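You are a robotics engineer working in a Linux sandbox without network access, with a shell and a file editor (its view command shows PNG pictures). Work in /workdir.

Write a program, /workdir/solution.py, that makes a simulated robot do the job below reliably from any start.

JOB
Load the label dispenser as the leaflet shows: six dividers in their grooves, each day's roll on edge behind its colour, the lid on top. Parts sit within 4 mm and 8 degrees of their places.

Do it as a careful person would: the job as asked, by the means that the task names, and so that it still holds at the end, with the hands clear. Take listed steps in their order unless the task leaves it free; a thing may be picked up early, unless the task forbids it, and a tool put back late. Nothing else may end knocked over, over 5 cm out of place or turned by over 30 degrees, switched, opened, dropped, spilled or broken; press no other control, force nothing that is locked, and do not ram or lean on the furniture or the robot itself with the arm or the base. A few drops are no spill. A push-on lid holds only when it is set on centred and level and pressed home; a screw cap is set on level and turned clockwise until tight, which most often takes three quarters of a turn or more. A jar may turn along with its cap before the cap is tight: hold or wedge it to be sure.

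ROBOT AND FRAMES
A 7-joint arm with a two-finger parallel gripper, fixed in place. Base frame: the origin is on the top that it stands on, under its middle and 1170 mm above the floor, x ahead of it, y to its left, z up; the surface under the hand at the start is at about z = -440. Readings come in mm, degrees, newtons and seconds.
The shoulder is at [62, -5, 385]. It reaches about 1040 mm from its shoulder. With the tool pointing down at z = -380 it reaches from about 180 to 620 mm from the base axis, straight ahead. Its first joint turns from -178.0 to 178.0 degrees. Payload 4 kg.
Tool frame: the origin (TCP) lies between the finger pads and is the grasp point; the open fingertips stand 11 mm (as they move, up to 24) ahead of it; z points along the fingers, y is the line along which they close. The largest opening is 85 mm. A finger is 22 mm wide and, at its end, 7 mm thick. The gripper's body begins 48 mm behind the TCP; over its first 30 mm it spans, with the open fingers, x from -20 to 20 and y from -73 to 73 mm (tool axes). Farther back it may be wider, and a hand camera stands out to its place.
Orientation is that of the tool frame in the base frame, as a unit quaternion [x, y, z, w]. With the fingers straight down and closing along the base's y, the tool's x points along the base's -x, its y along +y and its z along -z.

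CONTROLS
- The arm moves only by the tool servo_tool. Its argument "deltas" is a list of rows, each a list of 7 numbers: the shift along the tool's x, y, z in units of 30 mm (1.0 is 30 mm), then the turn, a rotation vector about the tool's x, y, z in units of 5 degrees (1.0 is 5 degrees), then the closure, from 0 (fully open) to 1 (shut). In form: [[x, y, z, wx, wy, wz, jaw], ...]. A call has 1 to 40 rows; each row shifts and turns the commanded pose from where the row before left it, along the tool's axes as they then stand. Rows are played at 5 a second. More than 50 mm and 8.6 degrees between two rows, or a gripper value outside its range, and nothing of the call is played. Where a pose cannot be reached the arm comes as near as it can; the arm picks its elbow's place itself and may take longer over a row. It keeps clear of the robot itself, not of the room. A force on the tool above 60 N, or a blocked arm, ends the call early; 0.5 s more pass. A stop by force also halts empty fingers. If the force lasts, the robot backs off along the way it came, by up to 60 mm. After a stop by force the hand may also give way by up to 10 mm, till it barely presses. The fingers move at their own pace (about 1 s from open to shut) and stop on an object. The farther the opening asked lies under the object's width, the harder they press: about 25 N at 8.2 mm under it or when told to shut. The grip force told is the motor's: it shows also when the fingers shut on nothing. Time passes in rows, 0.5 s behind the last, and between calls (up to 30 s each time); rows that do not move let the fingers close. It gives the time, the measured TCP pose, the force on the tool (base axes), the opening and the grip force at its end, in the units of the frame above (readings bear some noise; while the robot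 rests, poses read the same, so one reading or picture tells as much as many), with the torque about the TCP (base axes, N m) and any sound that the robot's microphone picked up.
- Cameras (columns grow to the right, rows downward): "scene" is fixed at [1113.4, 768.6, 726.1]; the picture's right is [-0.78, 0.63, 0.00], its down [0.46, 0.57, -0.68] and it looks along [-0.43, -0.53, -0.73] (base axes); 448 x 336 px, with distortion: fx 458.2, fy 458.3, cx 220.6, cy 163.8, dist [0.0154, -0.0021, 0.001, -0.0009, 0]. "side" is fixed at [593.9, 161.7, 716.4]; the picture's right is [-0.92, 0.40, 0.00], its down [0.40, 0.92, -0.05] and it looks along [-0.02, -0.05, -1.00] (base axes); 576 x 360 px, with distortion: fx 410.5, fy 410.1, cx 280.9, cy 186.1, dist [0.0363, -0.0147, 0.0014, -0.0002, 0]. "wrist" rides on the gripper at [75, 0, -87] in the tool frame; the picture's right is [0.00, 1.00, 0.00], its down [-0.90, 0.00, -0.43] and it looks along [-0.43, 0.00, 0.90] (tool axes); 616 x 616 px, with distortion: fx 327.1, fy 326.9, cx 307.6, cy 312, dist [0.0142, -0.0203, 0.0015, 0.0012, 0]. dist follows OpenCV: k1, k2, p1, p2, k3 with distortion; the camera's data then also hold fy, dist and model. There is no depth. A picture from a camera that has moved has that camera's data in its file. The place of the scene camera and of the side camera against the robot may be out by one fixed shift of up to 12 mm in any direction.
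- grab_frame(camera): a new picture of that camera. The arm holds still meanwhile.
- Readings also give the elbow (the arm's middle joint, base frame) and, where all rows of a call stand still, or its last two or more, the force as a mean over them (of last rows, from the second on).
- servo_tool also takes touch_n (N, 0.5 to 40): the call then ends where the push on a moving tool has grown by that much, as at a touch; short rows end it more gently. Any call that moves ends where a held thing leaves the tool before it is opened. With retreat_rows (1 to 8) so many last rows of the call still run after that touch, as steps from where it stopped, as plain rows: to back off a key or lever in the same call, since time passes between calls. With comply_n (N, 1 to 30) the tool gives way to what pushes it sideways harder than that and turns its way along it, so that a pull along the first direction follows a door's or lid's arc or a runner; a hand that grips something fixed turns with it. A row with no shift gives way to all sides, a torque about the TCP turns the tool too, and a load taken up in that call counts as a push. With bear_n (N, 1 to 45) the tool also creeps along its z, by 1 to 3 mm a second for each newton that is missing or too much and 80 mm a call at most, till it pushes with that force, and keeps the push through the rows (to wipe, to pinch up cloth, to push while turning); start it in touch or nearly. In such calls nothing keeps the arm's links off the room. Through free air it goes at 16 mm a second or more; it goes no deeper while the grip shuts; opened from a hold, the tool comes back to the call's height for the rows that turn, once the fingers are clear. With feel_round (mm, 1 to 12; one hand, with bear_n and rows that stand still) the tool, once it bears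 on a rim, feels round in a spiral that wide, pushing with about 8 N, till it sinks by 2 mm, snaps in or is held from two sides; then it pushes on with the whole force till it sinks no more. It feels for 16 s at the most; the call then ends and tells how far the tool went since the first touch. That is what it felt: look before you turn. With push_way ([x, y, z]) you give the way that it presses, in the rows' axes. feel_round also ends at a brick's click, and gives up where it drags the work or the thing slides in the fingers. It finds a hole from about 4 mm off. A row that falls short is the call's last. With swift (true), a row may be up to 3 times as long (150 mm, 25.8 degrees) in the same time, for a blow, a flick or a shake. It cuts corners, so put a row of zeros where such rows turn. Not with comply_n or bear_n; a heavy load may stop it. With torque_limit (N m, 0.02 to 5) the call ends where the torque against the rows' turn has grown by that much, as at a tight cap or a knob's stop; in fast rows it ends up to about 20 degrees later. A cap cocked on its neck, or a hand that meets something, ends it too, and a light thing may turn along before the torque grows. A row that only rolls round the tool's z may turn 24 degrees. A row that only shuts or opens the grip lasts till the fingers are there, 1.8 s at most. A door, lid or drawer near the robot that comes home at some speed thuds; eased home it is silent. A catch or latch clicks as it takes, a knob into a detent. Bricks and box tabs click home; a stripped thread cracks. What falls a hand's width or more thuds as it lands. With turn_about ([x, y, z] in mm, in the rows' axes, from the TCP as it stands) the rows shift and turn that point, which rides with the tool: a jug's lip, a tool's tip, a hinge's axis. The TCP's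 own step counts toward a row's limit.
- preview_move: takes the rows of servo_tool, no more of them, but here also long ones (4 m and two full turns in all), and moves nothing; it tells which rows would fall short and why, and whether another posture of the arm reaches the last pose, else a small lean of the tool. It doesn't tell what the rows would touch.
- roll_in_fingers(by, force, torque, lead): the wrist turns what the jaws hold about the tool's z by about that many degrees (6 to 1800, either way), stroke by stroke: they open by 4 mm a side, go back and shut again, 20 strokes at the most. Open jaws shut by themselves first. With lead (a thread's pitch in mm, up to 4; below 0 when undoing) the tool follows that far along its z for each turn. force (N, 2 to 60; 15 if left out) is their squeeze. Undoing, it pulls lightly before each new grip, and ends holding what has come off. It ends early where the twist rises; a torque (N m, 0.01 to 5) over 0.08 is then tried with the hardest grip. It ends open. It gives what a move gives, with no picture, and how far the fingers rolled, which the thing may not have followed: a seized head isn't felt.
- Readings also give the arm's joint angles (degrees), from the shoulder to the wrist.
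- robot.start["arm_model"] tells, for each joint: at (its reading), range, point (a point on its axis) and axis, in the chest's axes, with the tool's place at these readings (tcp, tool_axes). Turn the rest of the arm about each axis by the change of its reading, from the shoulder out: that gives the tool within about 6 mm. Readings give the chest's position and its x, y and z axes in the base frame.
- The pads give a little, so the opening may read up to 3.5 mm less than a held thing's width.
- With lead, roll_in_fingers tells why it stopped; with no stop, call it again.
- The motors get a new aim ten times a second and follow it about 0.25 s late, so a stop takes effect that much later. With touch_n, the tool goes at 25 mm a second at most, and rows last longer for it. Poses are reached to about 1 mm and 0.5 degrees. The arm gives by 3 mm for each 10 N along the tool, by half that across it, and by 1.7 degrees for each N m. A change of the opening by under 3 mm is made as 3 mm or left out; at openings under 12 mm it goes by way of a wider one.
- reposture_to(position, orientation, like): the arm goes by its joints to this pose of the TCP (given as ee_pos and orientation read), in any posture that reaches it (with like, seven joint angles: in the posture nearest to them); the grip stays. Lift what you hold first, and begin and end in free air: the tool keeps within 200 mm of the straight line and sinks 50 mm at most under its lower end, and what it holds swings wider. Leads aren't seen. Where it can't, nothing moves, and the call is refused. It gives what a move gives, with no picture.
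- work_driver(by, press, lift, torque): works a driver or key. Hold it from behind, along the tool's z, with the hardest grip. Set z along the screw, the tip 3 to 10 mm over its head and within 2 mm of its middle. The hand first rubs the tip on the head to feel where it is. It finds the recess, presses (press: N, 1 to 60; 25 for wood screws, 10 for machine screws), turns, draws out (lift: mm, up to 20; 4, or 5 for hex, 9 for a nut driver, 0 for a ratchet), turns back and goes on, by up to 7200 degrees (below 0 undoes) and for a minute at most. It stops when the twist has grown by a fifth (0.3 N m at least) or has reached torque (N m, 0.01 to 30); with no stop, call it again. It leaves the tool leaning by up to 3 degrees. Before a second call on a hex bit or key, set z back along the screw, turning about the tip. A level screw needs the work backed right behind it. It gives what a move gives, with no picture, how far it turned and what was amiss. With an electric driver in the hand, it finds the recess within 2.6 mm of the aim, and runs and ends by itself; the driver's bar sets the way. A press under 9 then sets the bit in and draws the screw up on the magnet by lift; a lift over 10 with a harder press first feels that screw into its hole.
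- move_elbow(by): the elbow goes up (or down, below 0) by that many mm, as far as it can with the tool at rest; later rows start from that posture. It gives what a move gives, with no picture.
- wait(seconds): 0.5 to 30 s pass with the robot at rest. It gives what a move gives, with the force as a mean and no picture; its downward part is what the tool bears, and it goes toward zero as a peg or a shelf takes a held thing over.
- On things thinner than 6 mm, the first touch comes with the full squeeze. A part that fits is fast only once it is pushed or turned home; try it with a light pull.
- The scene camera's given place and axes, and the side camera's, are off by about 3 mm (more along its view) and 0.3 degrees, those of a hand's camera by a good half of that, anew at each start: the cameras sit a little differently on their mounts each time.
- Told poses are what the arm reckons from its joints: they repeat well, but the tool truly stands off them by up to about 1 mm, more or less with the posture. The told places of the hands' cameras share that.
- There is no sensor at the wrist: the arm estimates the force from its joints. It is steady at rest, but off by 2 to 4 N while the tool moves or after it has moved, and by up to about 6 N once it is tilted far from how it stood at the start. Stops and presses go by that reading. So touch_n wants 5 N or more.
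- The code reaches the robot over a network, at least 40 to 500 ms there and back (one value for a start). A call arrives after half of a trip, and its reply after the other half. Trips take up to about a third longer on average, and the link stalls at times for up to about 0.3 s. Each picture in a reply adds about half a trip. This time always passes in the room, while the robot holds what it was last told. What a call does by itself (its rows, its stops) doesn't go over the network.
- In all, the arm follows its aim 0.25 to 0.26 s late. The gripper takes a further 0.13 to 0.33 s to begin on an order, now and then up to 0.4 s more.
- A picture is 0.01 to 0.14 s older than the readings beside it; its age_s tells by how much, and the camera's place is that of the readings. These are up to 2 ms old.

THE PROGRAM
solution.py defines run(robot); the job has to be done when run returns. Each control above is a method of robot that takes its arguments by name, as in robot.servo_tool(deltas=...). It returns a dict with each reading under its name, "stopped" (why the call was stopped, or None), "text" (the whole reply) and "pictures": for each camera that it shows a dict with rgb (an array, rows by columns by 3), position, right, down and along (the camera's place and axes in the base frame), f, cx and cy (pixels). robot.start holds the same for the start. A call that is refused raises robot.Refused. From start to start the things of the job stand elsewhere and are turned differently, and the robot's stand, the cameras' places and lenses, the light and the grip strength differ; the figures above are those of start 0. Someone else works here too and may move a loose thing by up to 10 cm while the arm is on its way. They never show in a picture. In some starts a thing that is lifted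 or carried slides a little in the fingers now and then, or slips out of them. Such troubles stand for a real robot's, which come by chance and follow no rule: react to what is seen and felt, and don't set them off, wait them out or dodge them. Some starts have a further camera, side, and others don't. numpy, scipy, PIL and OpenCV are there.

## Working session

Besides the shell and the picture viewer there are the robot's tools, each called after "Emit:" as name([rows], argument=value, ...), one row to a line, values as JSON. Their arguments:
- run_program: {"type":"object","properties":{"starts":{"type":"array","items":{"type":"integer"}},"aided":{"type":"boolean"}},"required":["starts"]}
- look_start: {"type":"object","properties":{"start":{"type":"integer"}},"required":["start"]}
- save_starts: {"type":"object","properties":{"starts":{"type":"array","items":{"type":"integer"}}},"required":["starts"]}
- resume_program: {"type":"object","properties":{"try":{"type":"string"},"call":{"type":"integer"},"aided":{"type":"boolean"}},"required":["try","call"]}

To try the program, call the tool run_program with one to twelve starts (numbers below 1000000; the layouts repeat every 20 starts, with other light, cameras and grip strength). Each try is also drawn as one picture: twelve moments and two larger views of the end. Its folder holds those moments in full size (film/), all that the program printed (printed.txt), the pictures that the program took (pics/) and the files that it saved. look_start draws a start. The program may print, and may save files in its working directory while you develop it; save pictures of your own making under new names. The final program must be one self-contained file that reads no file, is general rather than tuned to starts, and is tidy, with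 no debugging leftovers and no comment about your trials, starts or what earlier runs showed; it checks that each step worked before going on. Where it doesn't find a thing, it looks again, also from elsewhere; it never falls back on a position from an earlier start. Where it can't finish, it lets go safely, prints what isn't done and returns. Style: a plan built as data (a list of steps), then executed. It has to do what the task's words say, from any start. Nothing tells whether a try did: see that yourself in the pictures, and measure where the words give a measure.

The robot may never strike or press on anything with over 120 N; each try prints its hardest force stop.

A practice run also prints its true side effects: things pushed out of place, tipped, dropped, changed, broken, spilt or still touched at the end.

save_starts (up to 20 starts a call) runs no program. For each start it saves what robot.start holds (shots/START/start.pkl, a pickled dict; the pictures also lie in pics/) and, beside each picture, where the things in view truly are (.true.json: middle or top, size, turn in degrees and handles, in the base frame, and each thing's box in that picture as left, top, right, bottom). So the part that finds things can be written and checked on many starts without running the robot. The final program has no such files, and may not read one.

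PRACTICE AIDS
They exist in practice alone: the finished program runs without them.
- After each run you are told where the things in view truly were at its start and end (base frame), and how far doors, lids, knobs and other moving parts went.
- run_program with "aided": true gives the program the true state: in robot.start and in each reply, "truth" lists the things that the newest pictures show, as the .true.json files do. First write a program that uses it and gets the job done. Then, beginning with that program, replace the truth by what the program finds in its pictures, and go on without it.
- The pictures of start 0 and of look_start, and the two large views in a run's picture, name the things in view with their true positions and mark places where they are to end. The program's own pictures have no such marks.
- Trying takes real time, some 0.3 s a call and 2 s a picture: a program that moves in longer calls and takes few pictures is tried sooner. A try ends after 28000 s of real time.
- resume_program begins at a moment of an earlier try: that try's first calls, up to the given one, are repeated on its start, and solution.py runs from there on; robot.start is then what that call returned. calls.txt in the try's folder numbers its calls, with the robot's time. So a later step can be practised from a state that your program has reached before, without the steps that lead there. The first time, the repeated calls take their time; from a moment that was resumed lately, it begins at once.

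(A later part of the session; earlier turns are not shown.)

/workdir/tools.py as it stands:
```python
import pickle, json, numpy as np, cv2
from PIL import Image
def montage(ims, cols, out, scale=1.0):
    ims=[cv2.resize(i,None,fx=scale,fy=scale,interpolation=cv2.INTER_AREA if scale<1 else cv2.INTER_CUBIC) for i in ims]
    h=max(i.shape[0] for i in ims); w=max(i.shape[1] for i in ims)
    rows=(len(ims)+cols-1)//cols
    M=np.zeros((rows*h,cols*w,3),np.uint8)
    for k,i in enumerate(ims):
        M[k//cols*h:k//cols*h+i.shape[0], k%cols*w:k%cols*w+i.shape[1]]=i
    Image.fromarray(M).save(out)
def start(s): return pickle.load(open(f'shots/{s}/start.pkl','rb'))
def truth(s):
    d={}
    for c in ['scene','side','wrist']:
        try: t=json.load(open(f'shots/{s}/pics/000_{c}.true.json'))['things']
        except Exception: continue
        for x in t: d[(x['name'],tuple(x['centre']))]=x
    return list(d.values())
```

View /workdir/v/a.png

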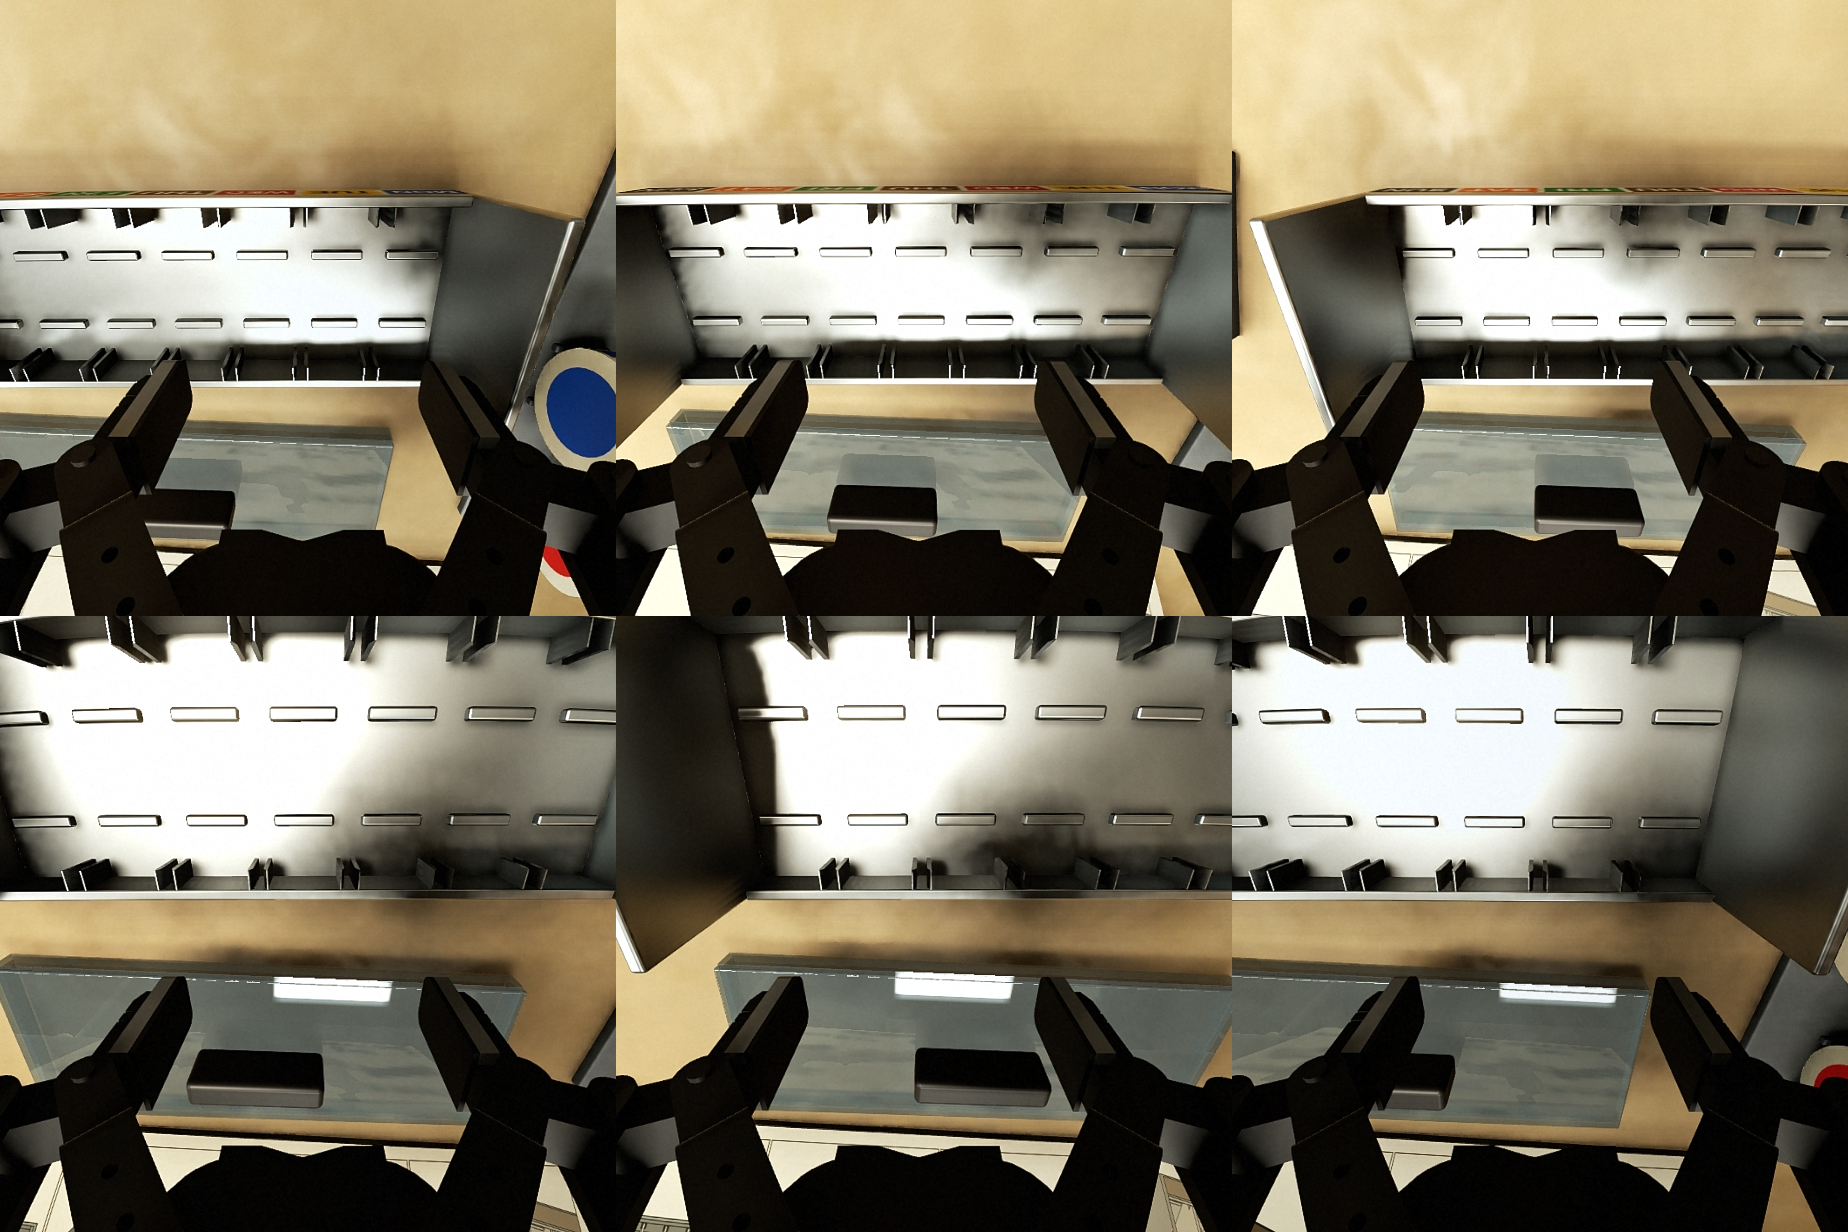

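View /workdir/v/b.png

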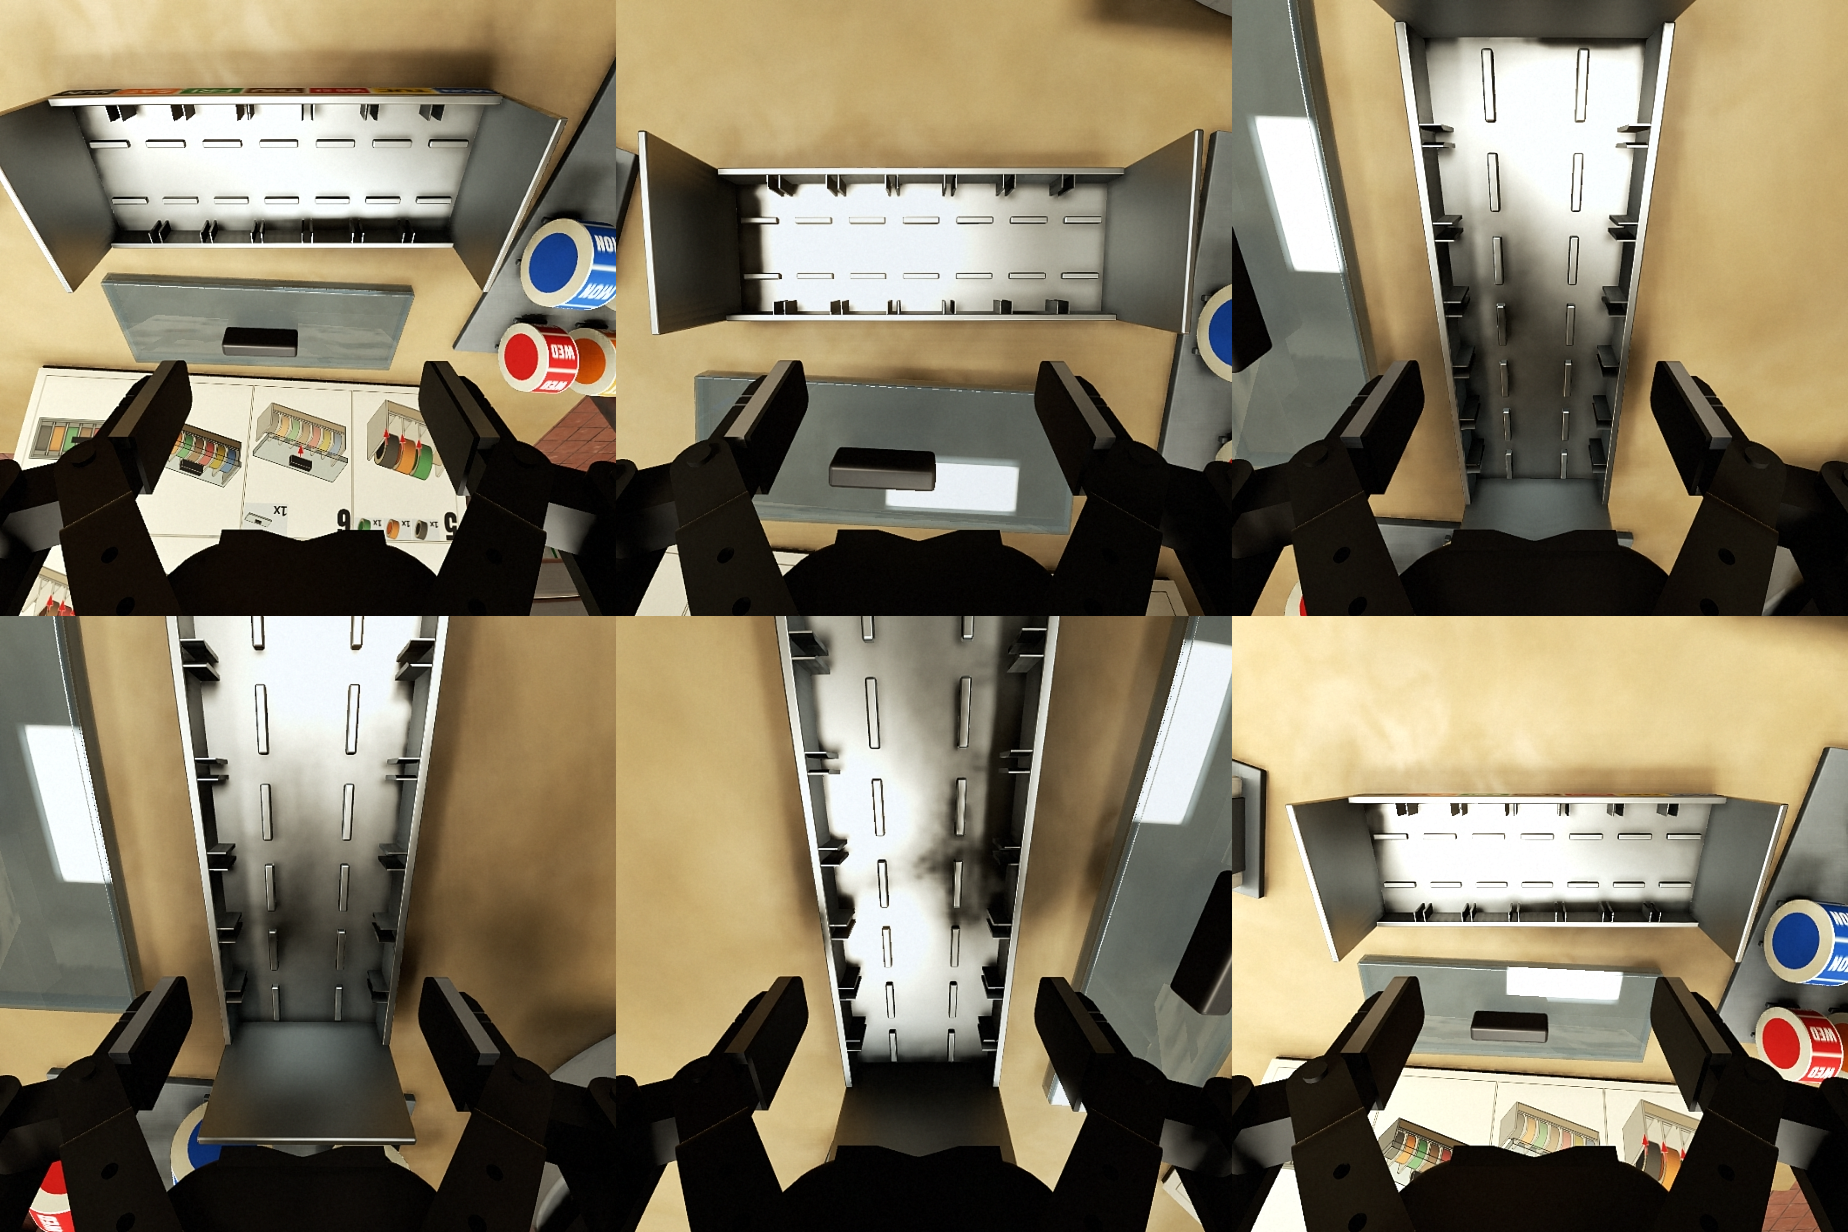

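View /workdir/v/c.png

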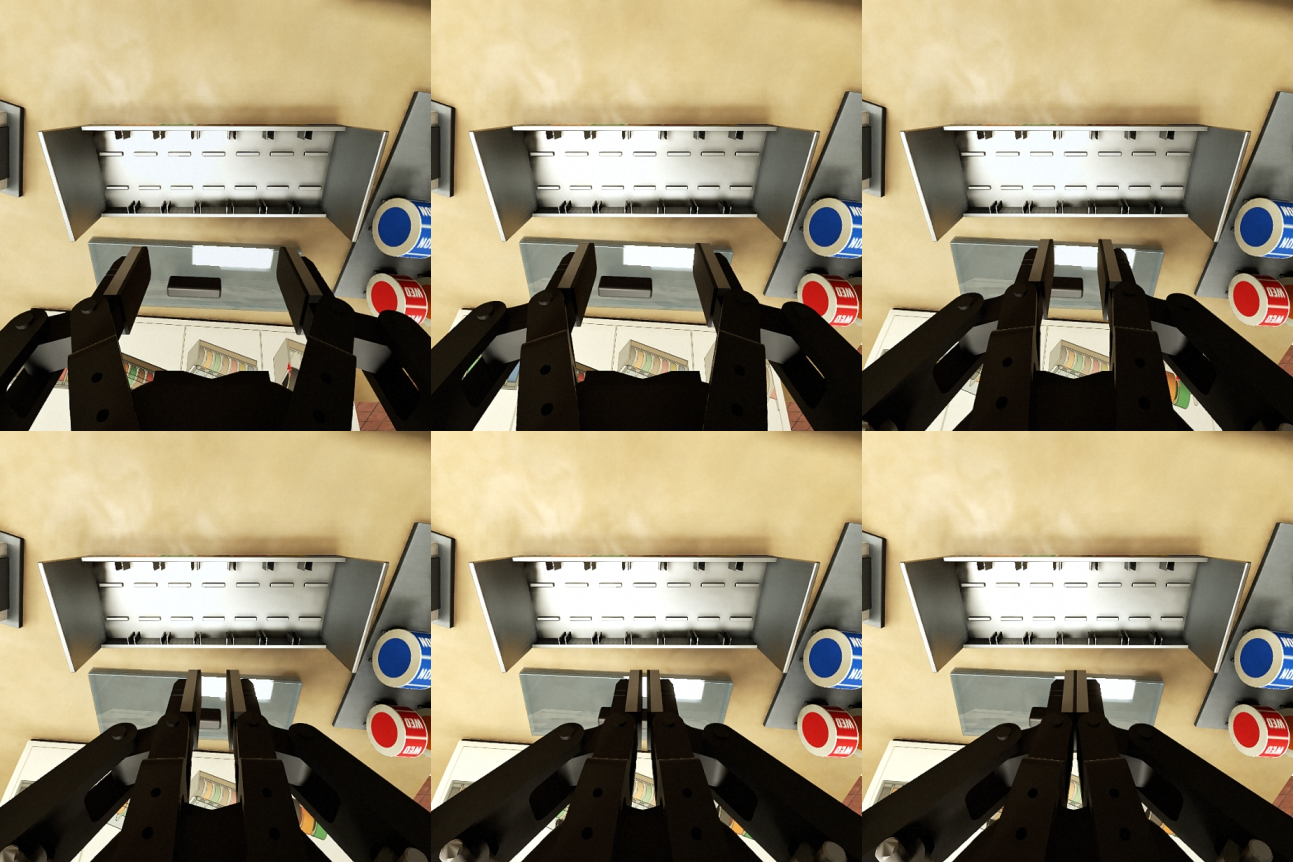

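```bash
cd /workdir; cat >> tools.py <<'E'
from scipy.spatial.transform import Rotation as Rot
class Cam:
    def __init__(s,p):
        s.rgb=p['rgb']; s.pos=np.array(p['position'],float)
        R=np.array([p['right'],p['down'],p['along']],float); u,_,vt=np.linalg.svd(R); s.R=u@vt
        s.f=np.array([p['f'],p.get('fy',p['f'])]); s.c=np.array([p['cx'],p['cy']]); s.d=np.array(p.get('dist',[0]*5))
    def project(s,P):
        q=(np.asarray(P,float)-s.pos)@s.R.T; x=q[...,0]/q[...,2]; y=q[...,1]/q[...,2]; r=x*x+y*y
        k1,k2,p1,p2,k3=s.d; g=1+r*(k1+r*(k2+r*k3))
        return np.stack([x*g+2*p1*x*y+p2*(r+2*x*x),y*g+p1*(r+2*y*y)+2*p2*x*y],-1)*s.f+s.c
    def ray(s,uv):
        K=np.array([[s.f[0],0,s.c[0]],[0,s.f[1],s.c[1]],[0,0,1]])
        n=cv2.undistortPoints(np.array(uv,float).reshape(-1,1,2),K,s.d)[:,0]
        return np.c_[n,np.ones(len(n))]@s.R
    def plane(s,uv,z):
        r=s.ray(uv); return s.pos+r*((z-s.pos[2])/r[:,2])[:,None]
def Rz(a): return Rot.from_euler('z',a,degrees=True).as_matrix()
def rect(cam,o,yaw,z,xr,yr,k):
    X,Y=np.meshgrid(np.arange(xr[0],xr[1],1/k),np.arange(yr[0],yr[1],1/k))
    P=np.stack([X,Y,np.full_like(X,z)],-1)@Rz(yaw).T+o
    uv=cam.project(P).astype(np.float32)
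    im=cv2.remap(cam.rgb,uv[...,0],uv[...,1],cv2.INTER_CUBIC)
    for x in range(int(np.ceil(xr[0]/10))*10,xr[1],10):
        u=int((x-xr[0])*k); cv2.line(im,(u,0),(u,8),(255,0,0),1); cv2.putText(im,str(x),(u-10,22),0,.4,(255,0,0),1)
    for y in range(int(np.ceil(yr[0]/10))*10,yr[1],10):
        v=int((y-yr[0])*k); cv2.line(im,(0,v),(8,v),(255,0,0),1); cv2.putText(im,str(y),(10,v+4),0,.4,(255,0,0),1)
    return im
def crop(im,x0,y0,x1,y1,k):
    return cv2.resize(im[y0:y1,x0:x1],None,fx=k,fy=k,interpolation=cv2.INTER_CUBIC)
E
python3 -c "
from tools import *
s=pickle.load(open('runs/003_start7/shots.pkl','rb'))
C=[Cam(x['pictures']['wrist']) for x in s]
montage([crop(C[1].rgb,200,180,460,400,3.5),crop(C[3].rgb,200,0,460,120,3.5),crop(C[9].rgb,160,0,460,220,3),crop(C[3].rgb,140,180,400,300,3.5)],2,'v/a.png')
o=np.array([260,-195,0.])
montage([rect(C[7],o,-87,3,(-125,125),(-50,50),6),rect(C[7],o,-87,25,(-125,125),(-50,50),6),rect(C[1],o,-87,25,(-125,125),(-50,50),6)],1,'v/b.png')
"
```

```text
(no output)
```

View /workdir/v/a.png

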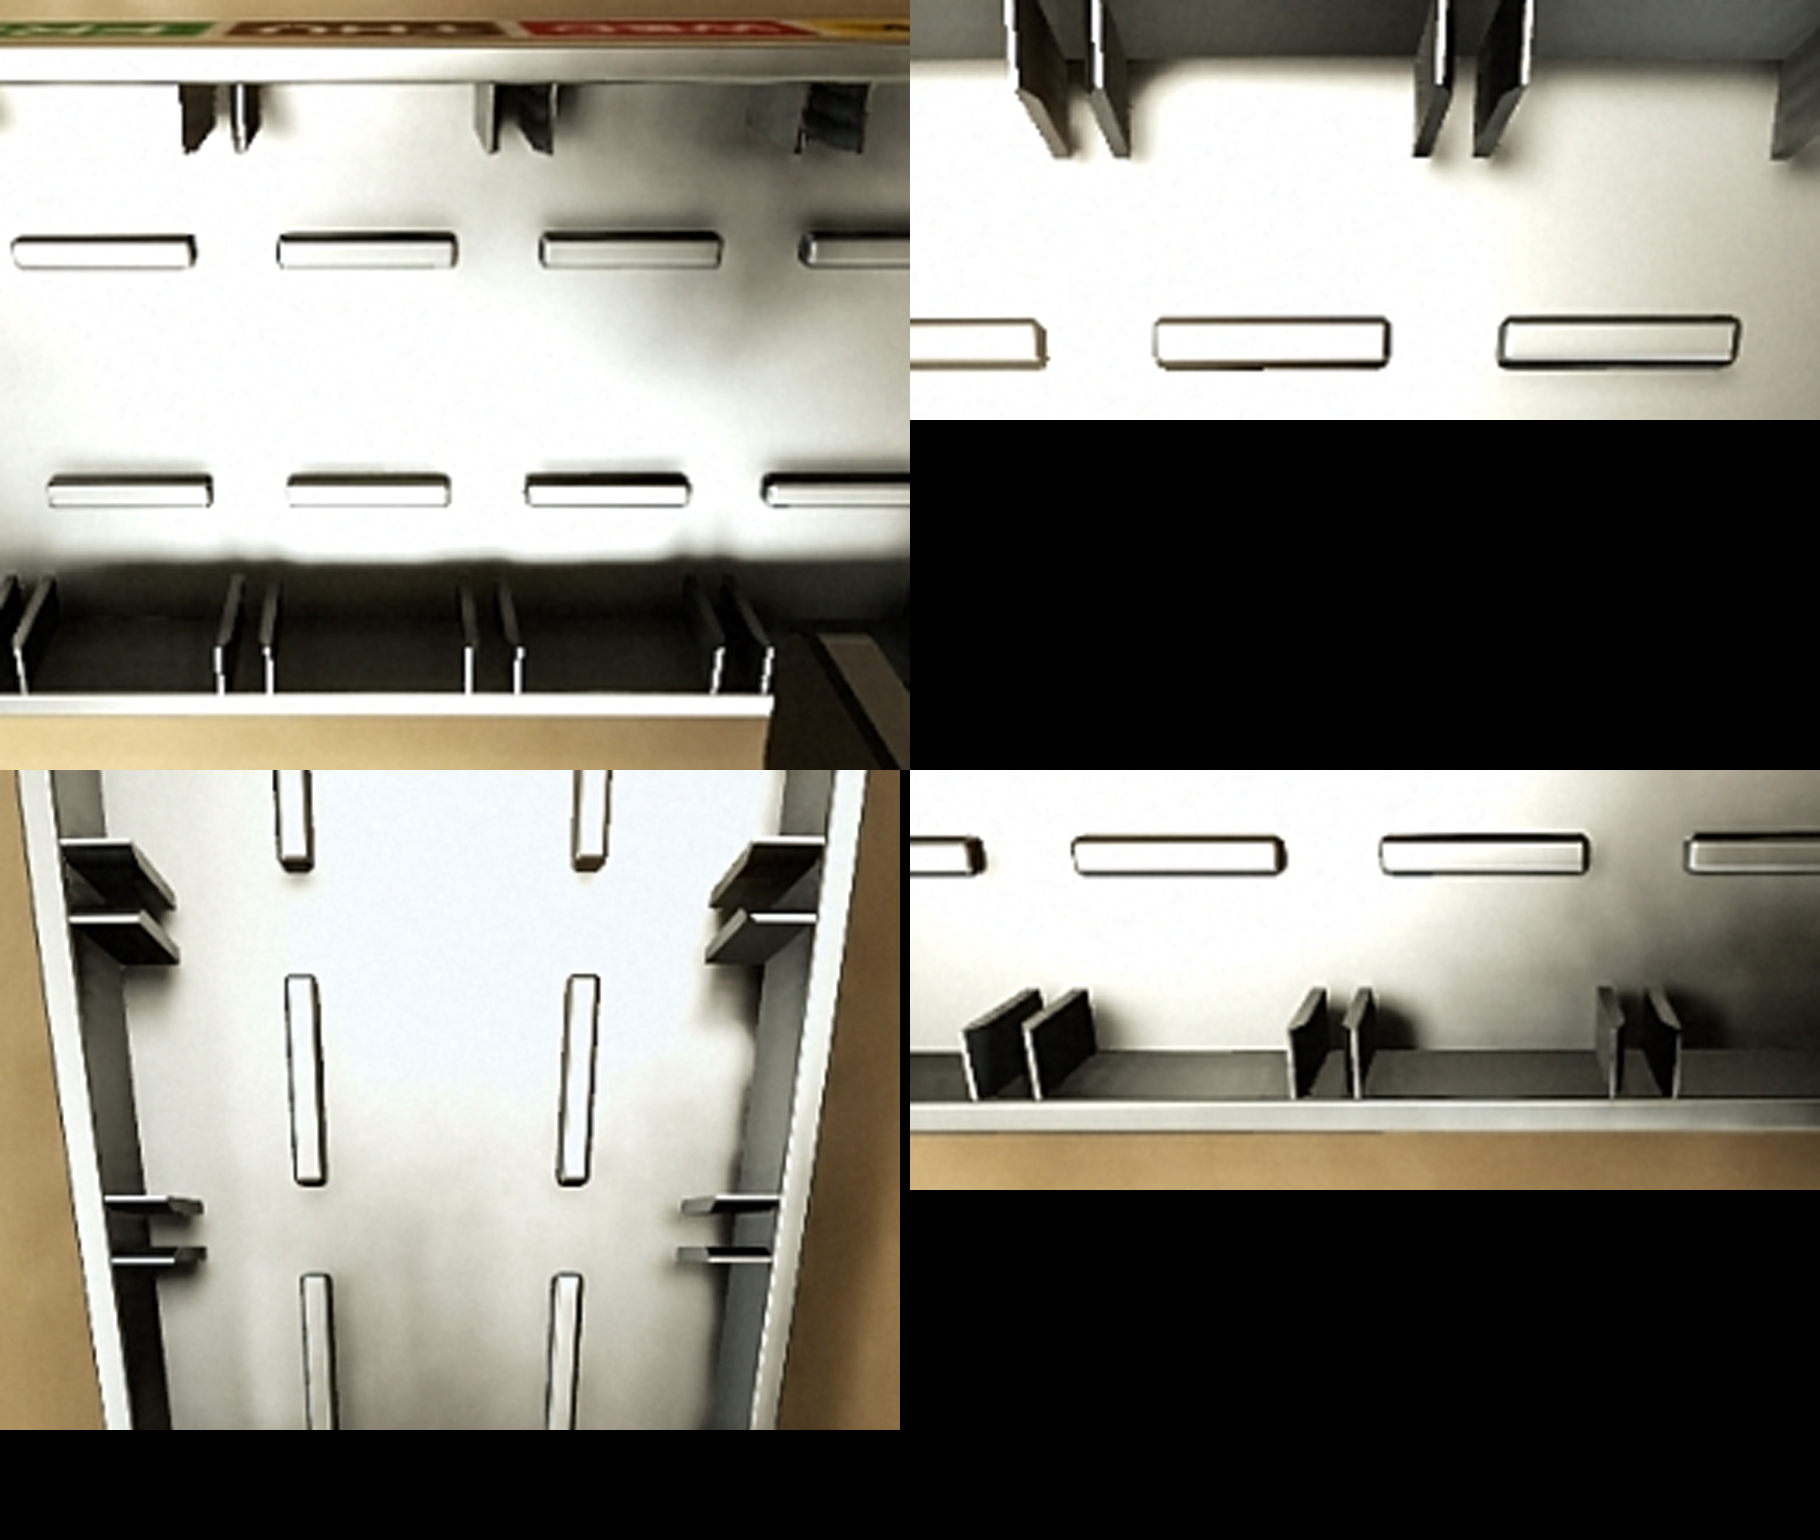

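View /workdir/v/b.png

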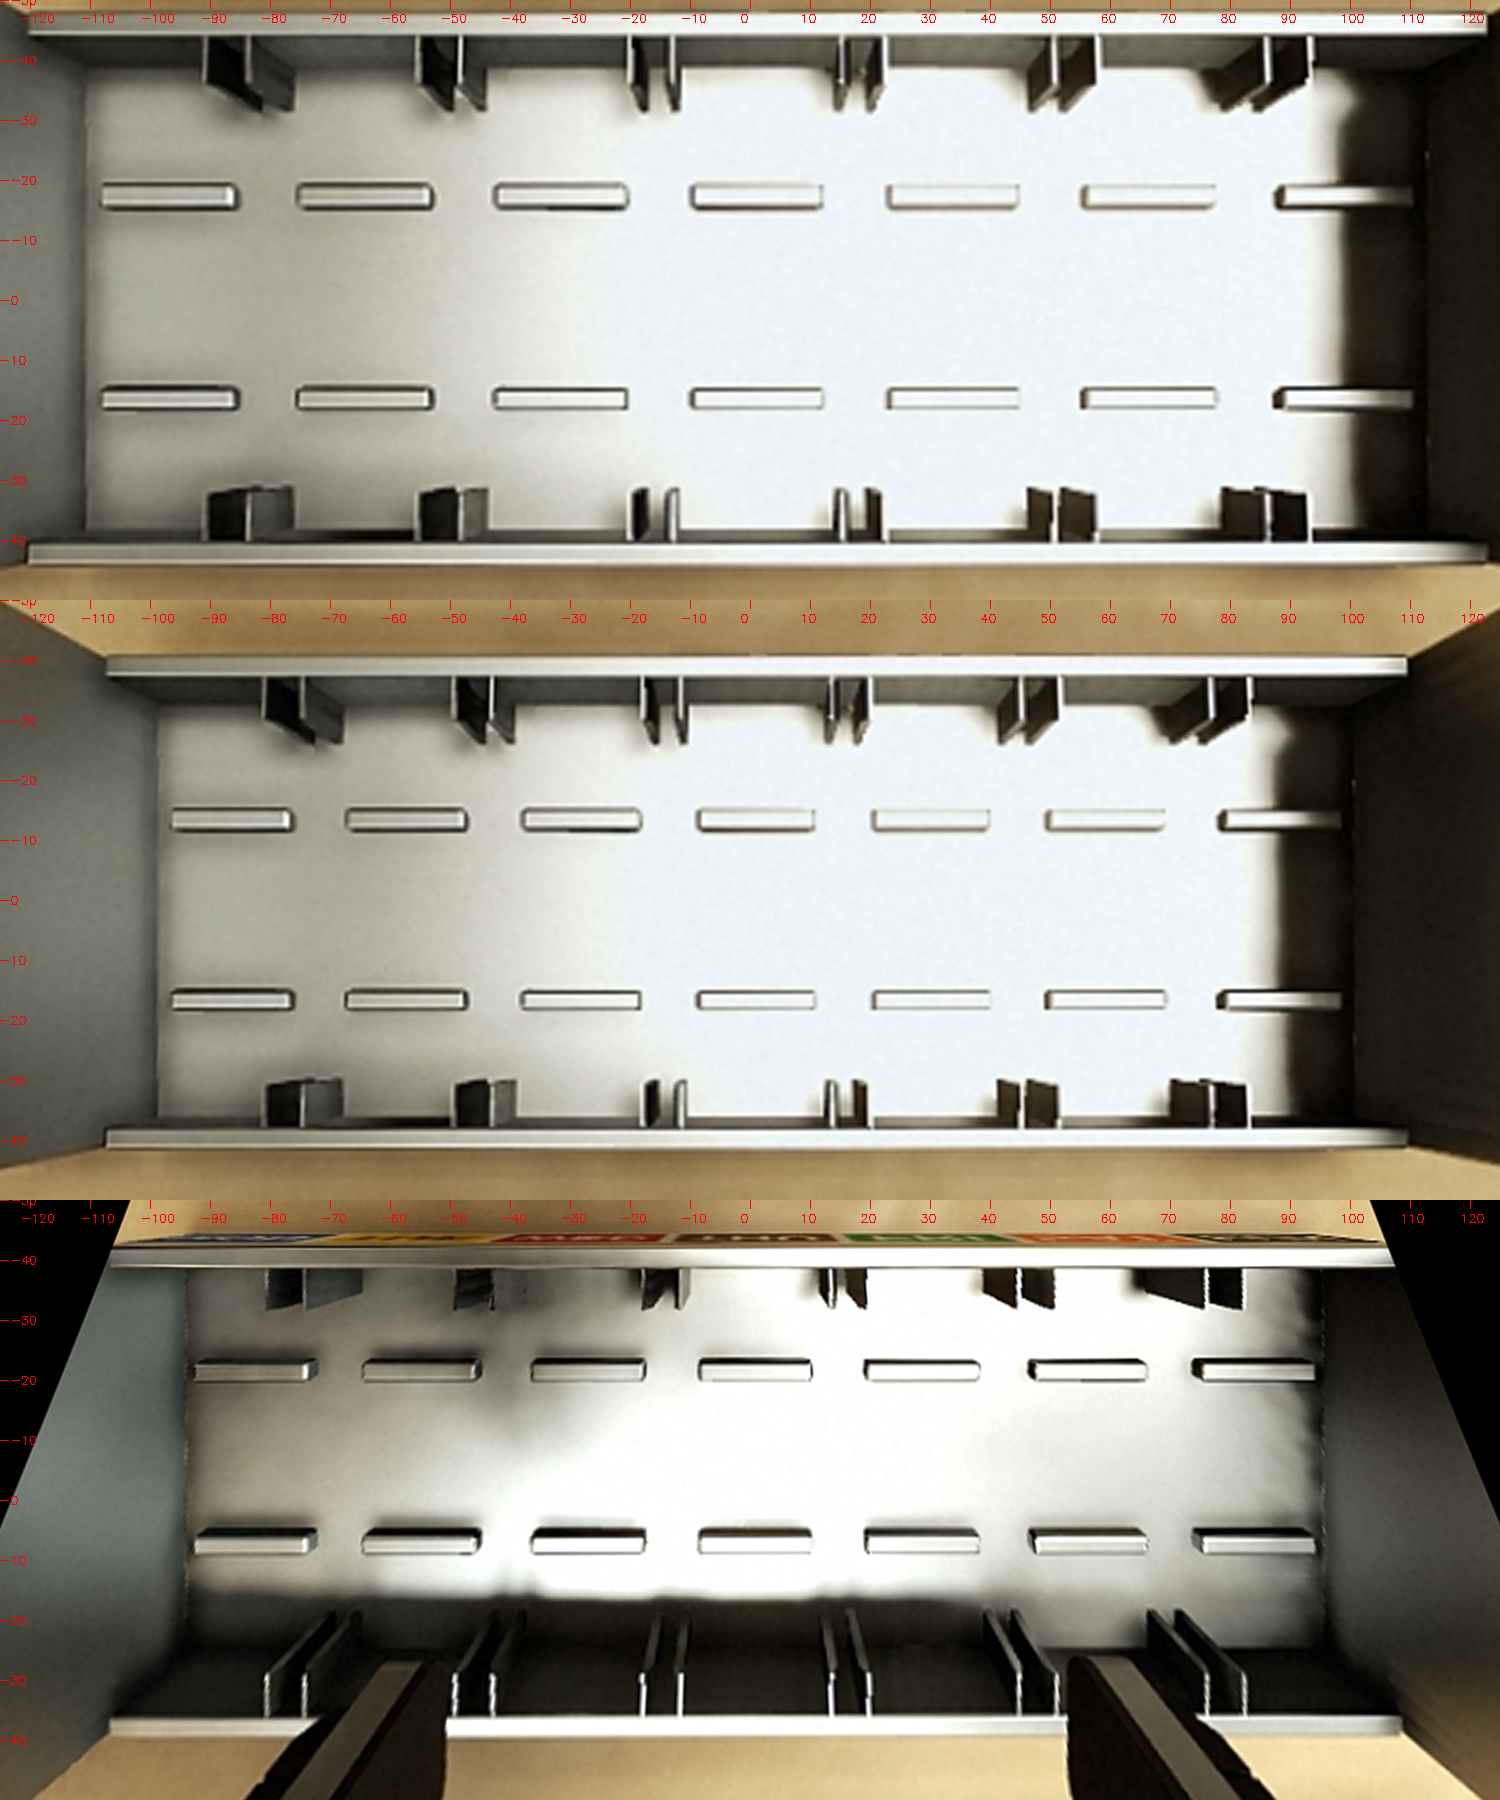

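```bash
cd /workdir; cat > reach.py <<'E'
from tools import *
for i in range(20):
    s=start(i); t=truth(i); m=s['arm_model']; ch=np.array(s['chest position'])
    P=np.array(m['point'])+ch; tcp=np.array(m['tcp'])+ch
    if i==0: print(np.linalg.norm(P[3]-P[1]),np.linalg.norm(P[5]-P[3]),np.linalg.norm(tcp-P[5]))
    sh=np.array([60,0,385.])
    def best(p,yaw,maxt=35):
        n=np.array([np.cos(np.radians(yaw)),np.sin(np.radians(yaw)),0]); e=np.array([-n[1],n[0],0])
        ts=np.arange(-maxt,maxt+1); w=p+309.5*(np.cos(np.radians(ts))[:,None]*[0,0,1]+np.sin(np.radians(ts))[:,None]*e)
        d=np.linalg.norm(w-sh,axis=1); ok=(d<705)&(d>275)
        k=np.argmin(np.where(ok,abs(ts),1000+np.maximum(d-705,275-d)))
        return f'{d[k]:.0f}@{ts[k]}'
    D=[x for x in t if x['name']=='label dispenser'][0]; c=np.array(D['centre']); h=c[2]-35; a=Rz(D['yaw'])[:,0]
    print(i,'rack',[best(np.array([*x['centre'][:2],h+72]),x['yaw']) for x in t if x['name']=='divider'],'groove',[best(c+a*u+[0,0,34],D['yaw']) for u in (-80,80)],
      'bay',[best(c+a*u,D['yaw']) for u in (-96,96)],'\n      rolls',[best(np.array([*x['centre'][:2],h+36]),x['yaw']+90) for x in t if 'roll' in x['name']],
      'lid',[best(np.array([*x['centre'][:2],h+35]),x['yaw']+90) for x in t if 'lid' in x['name']],best(c+[0,0,60],D['yaw']+90))
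E
python3 reach.py
```

```text
420.82217146913734 314.43360189394525 309.5004038769578
0 rack ['630@0', '645@0', '661@0', '679@0', '697@0', '704@5'] groove ['694@0', '705@10'] bay ['703@3', '704@25'] 
      rolls ['690@0', '703@7', '642@0', '704@29', '702@1', '660@0', '705@17'] lid ['629@0'] 696@0
1 rack ['278@5', '277@6', '279@7', '279@7', '279@6', '277@4'] groove ['330@0', '276@11'] bay ['345@0', '279@12'] 
      rolls ['439@0', '528@0', '520@0', '461@0', '482@0', '559@0', '411@0'] lid ['368@0'] 278@2
2 rack ['702@9', '702@8', '703@7', '702@7', '703@7', '702@8'] groove ['705@4', '703@7'] bay ['704@11', '704@15'] 
      rolls ['676@0', '704@0', '625@0', '703@17', '688@0', '640@0', '702@12'] lid ['642@0'] 705@3
3 rack ['686@0', '687@0', '689@0', '693@0', '699@0', '702@1'] groove ['702@5', '691@0'] bay ['703@14', '701@3'] 
      rolls ['705@0', '704@9', '651@0', '707@35', '703@4', '667@0', '704@23'] lid ['629@0'] 685@0
4 rack ['685@0', '698@0', '705@2', '704@7', '704@14', '705@28'] groove ['703@7', '705@6'] bay ['705@14', '703@14'] 
      rolls ['690@0', '704@1', '633@0', '705@19', '696@0', '643@0', '703@16'] lid ['655@0'] 709@-1
5 rack ['681@0', '697@0', '703@5', '705@16', '721@26', '744@26'] groove ['703@0', '703@1'] bay ['704@6', '702@8'] 
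      rolls ['695@0', '705@4', '640@0', '704@25', '705@0', '654@0', '705@18'] lid ['638@0'] 684@0
6 rack ['677@0', '696@0', '705@4', '704@17', '723@25', '747@25'] groove ['702@2', '704@4'] bay ['703@8', '703@12'] 
      rolls ['701@0', '703@8', '648@0', '705@32', '702@3', '663@0', '704@21'] lid ['636@0'] 695@0
7 rack ['437@0', '461@0', '487@0', '514@0', '541@0', '569@0'] groove ['279@11', '342@0'] bay ['275@11', '358@0'] 
      rolls ['279@7', '277@2', '330@0', '276@20', '279@6', '340@0', '280@23'] lid ['392@0'] 280@0
8 rack ['692@0', '702@2', '705@7', '705@16', '714@30', '735@30'] groove ['704@7', '704@5'] bay ['704@15', '704@12'] 
      rolls ['701@0', '704@13', '654@0', '716@35', '705@4', '675@0', '704@24'] lid ['638@0'] 707@-3
9 rack ['705@1', '701@2', '704@2', '704@3', '703@5', '703@7'] groove ['684@0', '703@5'] bay ['705@0', '703@15'] 
      rolls ['692@0', '705@6', '642@0', '704@28', '703@1', '660@0', '703@18'] lid ['629@0'] 682@0
10 rack ['413@0', '446@0', '479@0', '512@0', '545@0', '578@0'] groove ['277@14', '351@0'] bay ['278@15', '367@0'] 
      rolls ['279@2', '280@2', '351@0', '280@19', '279@3', '352@0', '280@19'] lid ['434@0'] 282@0
11 rack ['375@0', '407@0', '440@0', '473@0', '505@0', '538@0'] groove ['277@7', '348@0'] bay ['279@8', '363@0'] 
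      rolls ['279@5', '276@2', '338@0', '278@20', '279@5', '344@0', '277@21'] lid ['444@0'] 290@0
12 rack ['409@0', '440@0', '472@0', '504@0', '536@0', '568@0'] groove ['275@10', '339@0'] bay ['278@11', '354@0'] 
      rolls ['279@13', '276@8', '297@0', '276@26', '279@12', '308@0', '280@29'] lid ['415@0'] 278@0
13 rack ['689@0', '701@0', '704@3', '704@8', '704@15', '705@30'] groove ['705@3', '703@6'] bay ['703@10', '704@14'] 
      rolls ['704@4', '704@12', '663@0', '716@35', '704@7', '676@0', '705@33'] lid ['633@0'] 702@0
14 rack ['665@0', '685@0', '703@1', '705@13', '724@22', '748@22'] groove ['693@0', '702@0'] bay ['702@4', '705@6'] 
      rolls ['698@0', '703@8', '646@0', '705@32', '704@2', '663@0', '705@20'] lid ['632@0'] 677@0
15 rack ['665@0', '676@0', '689@0', '704@0', '703@5', '705@11'] groove ['702@0', '695@0'] bay ['704@6', '703@4'] 
      rolls ['705@5', '704@13', '665@0', '717@35', '704@8', '678@0', '706@35'] lid ['626@0'] 677@0
16 rack ['704@4', '704@4', '703@5', '703@6', '705@7', '702@10'] groove ['698@0', '702@6'] bay ['704@4', '703@15'] 
      rolls ['673@0', '700@0', '622@0', '704@15', '684@0', '637@0', '705@10'] lid ['633@0'] 690@0
17 rack ['674@0', '689@0', '705@0', '704@6', '703@15', '712@29'] groove ['678@0', '686@0'] bay ['702@0', '703@2'] 
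      rolls ['685@0', '705@7', '641@0', '705@30', '703@0', '663@0', '704@16'] lid ['629@0'] 660@0
18 rack ['678@0', '683@0', '691@0', '699@0', '702@2', '703@5'] groove ['702@3', '702@12'] bay ['705@8', '704@24'] 
      rolls ['680@0', '702@1', '627@0', '703@18', '690@0', '642@0', '703@13'] lid ['635@0'] 705@6
19 rack ['403@0', '426@0', '452@0', '478@0', '504@0', '532@0'] groove ['277@17', '344@0'] bay ['278@18', '361@0'] 
      rolls ['279@8', '279@5', '323@0', '276@22', '276@7', '330@0', '279@24'] lid ['380@0'] 278@-1
```

```bash
cd /workdir; cat > geo.py <<'E'
from tools import *
from scipy.optimize import least_squares
import sys
def seg(a,b,step=3):
    a=np.array(a,float);b=np.array(b,float);return a,b
def profile(cam,uv,n,r):
    s=np.arange(-r-1,r+1.01,.25); t=np.array([-1.5,-.5,.5,1.5]); tg=n[:,::-1]*[1,-1]
    q=uv[:,None,None]+s[None,:,None,None]*n[:,None,None]+t[None,None,:,None]*tg[:,None,None]
    q=q.reshape(len(uv),-1,2).astype(np.float32)
    v=cv2.remap(cam.rgb.astype(np.float32),q[...,0],q[...,1],cv2.INTER_CUBIC).reshape(len(uv),len(s),4,3).mean(2)
    g=np.linalg.norm(v[:,4:]-v[:,:-4],axis=2); return s[2:-2],g
def hidden(eye,P,boxes):
    d=eye-P; h=np.zeros(len(P),bool)
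    for lo,hi in boxes:
        with np.errstate(all='ignore'):
            a=(np.array(lo)+.25-P)/d; b=(np.array(hi)-.25-P)/d
        t0=np.minimum(a,b).max(1); t1=np.maximum(a,b).min(1); h|=(t0<t1)&(t1>0)&(t0<1)
    return h
def bundle(C,model,g0,pose0,free,rs=(5,4,3,2.5,2,1.5,1.5),he0=None,draw=None,hesig=2):
    names=list(free); g=dict(g0); n=len(C)
    x=np.r_[pose0,np.zeros(6) if he0 is None else he0,[g[k] for k in names],np.zeros(3*n)]; x0=x.copy()
    sig=np.r_[50,50,.05,10,[hesig]*3,[.2*hesig/2]*3,[3]*len(names),[.3]*(3*n)]
    counts=[max(1,int(np.linalg.norm(np.subtract(b,a))/2.5)) for a,b in model(g)[0]]
    def pts(x):
        gg=dict(g); gg.update(zip(names,x[10:10+len(names)])); S,B=model(gg); S=np.array(S,float)
        idx=np.repeat(np.arange(len(S)),counts); f=np.concatenate([(np.arange(c)+.5)/c for c in counts])
        return S[idx,0]+(S[idx,1]-S[idx,0])*f[:,None], S[idx,1]-S[idx,0],B
    def cam(x,i):
        import copy; c=copy.copy(C[i]); c.pos=c.pos+c.R.T@x[4:7]+x[10+len(names)+3*i:][:3]; c.R=Rot.from_rotvec(x[7:10],degrees=True).as_matrix()@c.R; return c
    for r in rs:
        P,T,B=pts(x); R=Rz(x[3]); obs=[]
        for i in range(n):
            c=cam(x,i); W=P@R.T+x[:3]; uv=c.project(W); t=c.project(W+1e-3*T@R.T)-uv; t/=np.linalg.norm(t,axis=1)[:,None]; nn=t[:,::-1]*[1,-1]
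            ok=~hidden(R.T@(c.pos-x[:3]),P,B)&(uv>8).all(1)&(uv<607).all(1)&((uv[:,1]<355)|((abs(uv[:,0]-305)<105)&(uv[:,1]<520)))
            k=np.nonzero(ok)[0]
            if len(k)==0: obs.append((k,np.zeros((0,2)),np.zeros((0,2)))); continue
            s,gm=profile(c,uv[k],nn[k],r)
            pk=np.zeros_like(gm); m=(gm[:,1:-1]>=gm[:,:-2])&(gm[:,1:-1]>gm[:,2:]); pk[:,1:-1]=gm[:,1:-1]*m
            j=np.argmax(np.sqrt(pk)*np.exp(-.5*(s/(r*.6))**2),1); good=pk[np.arange(len(j)),j]>15
            obs.append((k[good],(uv[k]+nn[k]*s[j][:,None])[good],nn[k][good]))
        def res(x):
            P=pts(x)[0]@Rz(x[3]).T+x[:3]
            return np.concatenate([((cam(x,i).project(P[k])-q)*nn).sum(1) for i,(k,q,nn) in enumerate(obs)])
        for it in range(3):
            e=res(x); J=np.array([(res(x+1e-3*v)-e)/1e-3 for v in np.eye(len(x))]).T
            w=1/(1+(e/(r*.3))**2)*.1
            x=x-np.linalg.solve(J.T@(J*w[:,None])+np.diag(1/sig**2),J.T@(w*e)+(x-x0)/sig**2)
        print(r,len(e),np.median(abs(e)).round(2))
    g.update(zip(names,x[10:10+len(names)]))
    print('pose',x[:4].round(2),'he',x[4:10].round(2)); print({k:round(float(v),2) for k,v in g.items()}); print(x[10+len(names):].reshape(-1,3).round(1).tolist())
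    ims=[]
    P,T,B=pts(x); R=Rz(x[3])
    for i in range(n):
        c=cam(x,i); im=cv2.resize(c.rgb,None,fx=3,fy=3,interpolation=cv2.INTER_CUBIC)
        for u in c.project(P@R.T+x[:3])[~hidden(R.T@(c.pos-x[:3]),P,B)]:
            if abs(u).max()<1e4: cv2.circle(im,tuple(np.round(u*3+1).astype(int)),1,(255,0,0),-1)
        ims.append(im)
    return x,g,ims
def disp(g):
    S=[];B=[]; L,Li,W,Wi,H,h=g['L'],g['Li'],g['W'],g['Wi'],g['H'],g['h']; We=g['We']
    for s in(-1,1):
        S+=[((s*L,-We,H),(s*L,We,H)),((s*Li,-We,H),(s*Li,We,H)),((-Li,s*W,h),(Li,s*W,h)),((-Li,s*Wi,h),(Li,s*Wi,h)),((s*Li,-30,g['fl']),(s*Li,30,g['fl']))]
        for t in(-1,1): S+=[((s*(L+Li)/2,t*We,h),(s*(L+Li)/2,t*We,H))]
        B+=[((min(s*L,s*Li),-W,0),(max(s*L,s*Li),W,H)),((-L,min(s*W,s*Wi),0),(L,max(s*W,s*Wi),h))]
        for k in range(-3,4):
            c=k*g['p']; y=s*g['cy']; a=g['cl']; b=g['cw']; z=g['cz']
            S+=[((c-a,y-b,z),(c+a,y-b,z)),((c-a,y+b,z),(c+a,y+b,z)),((c-a,y-b,z),(c-a,y+b,z)),((c+a,y-b,z),(c+a,y+b,z))]
        for k in np.arange(-2.5,3):
            for t in(-1,1):
                c=k*g['p']
                S+=[((c+t*g['go'],s*g['gy'],g['gz']),(c+t*g['go'],s*Wi,g['gz'])),((c+t*g['gi'],s*g['gy'],g['gz']),(c+t*g['gi'],s*Wi,g['gz']))]
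    return S,B
if __name__=='__main__':
    s=pickle.load(open('runs/003_start7/shots.pkl','rb'))
    C=[Cam(x['pictures']['wrist']) for x in s[:12]]
    g=dict(L=114.5,Li=111.5,W=41.5,We=41.5,Wi=38.5,H=70,h=20,fl=3,p=32,cy=16.5,cl=10.3,cw=1.5,cz=5.5,go=3.7,gi=2.9,gy=32.5,gz=20)
    x,g,ims=bundle(C,disp,g,[260.3,-195.5,0,-87],g.keys(),he0=[0,0,0,0,0,0])
    montage([ims[1][500:1300],ims[9][:800,:]],1,'v/a.png')
E
time python3 geo.py
```

```text
5 7669 0.45
4 7577 0.3
3 7666 0.24
2.5 7763 0.24
2 7839 0.25
1.5 7821 0.25
1.5 7835 0.25
pose [ 260.36 -194.69    0.    -86.97] he [ 0.88  0.3   0.58  0.   -0.06  0.05]
{'L': 113.43, 'Li': 110.86, 'W': 41.5, 'We': 42.15, 'Wi': 38.38, 'H': 69.27, 'h': 21.66, 'fl': 4.21, 'p': 31.98, 'cy': 16.48, 'cl': 10.78, 'cw': 1.39, 'cz': 7.31, 'go': 3.18, 'gi': 3.18, 'gy': 32.5, 'gz': 21.9}
[[0.0, 0.2, -0.1], [0.0, -0.0, -0.0], [-0.1, -0.0, 0.0], [0.1, 0.0, -0.0], [-0.0, 0.0, 0.1], [-0.1, 0.0, 0.1], [-0.2, -0.2, -0.0], [0.0, -0.0, -0.0], [-0.1, 0.1, -0.1], [0.0, -0.0, -0.0], [0.0, 0.1, -0.0], [0.2, -0.1, 0.1]]
real	0m3.897s
user	0m5.591s
sys	0m0.240s
```

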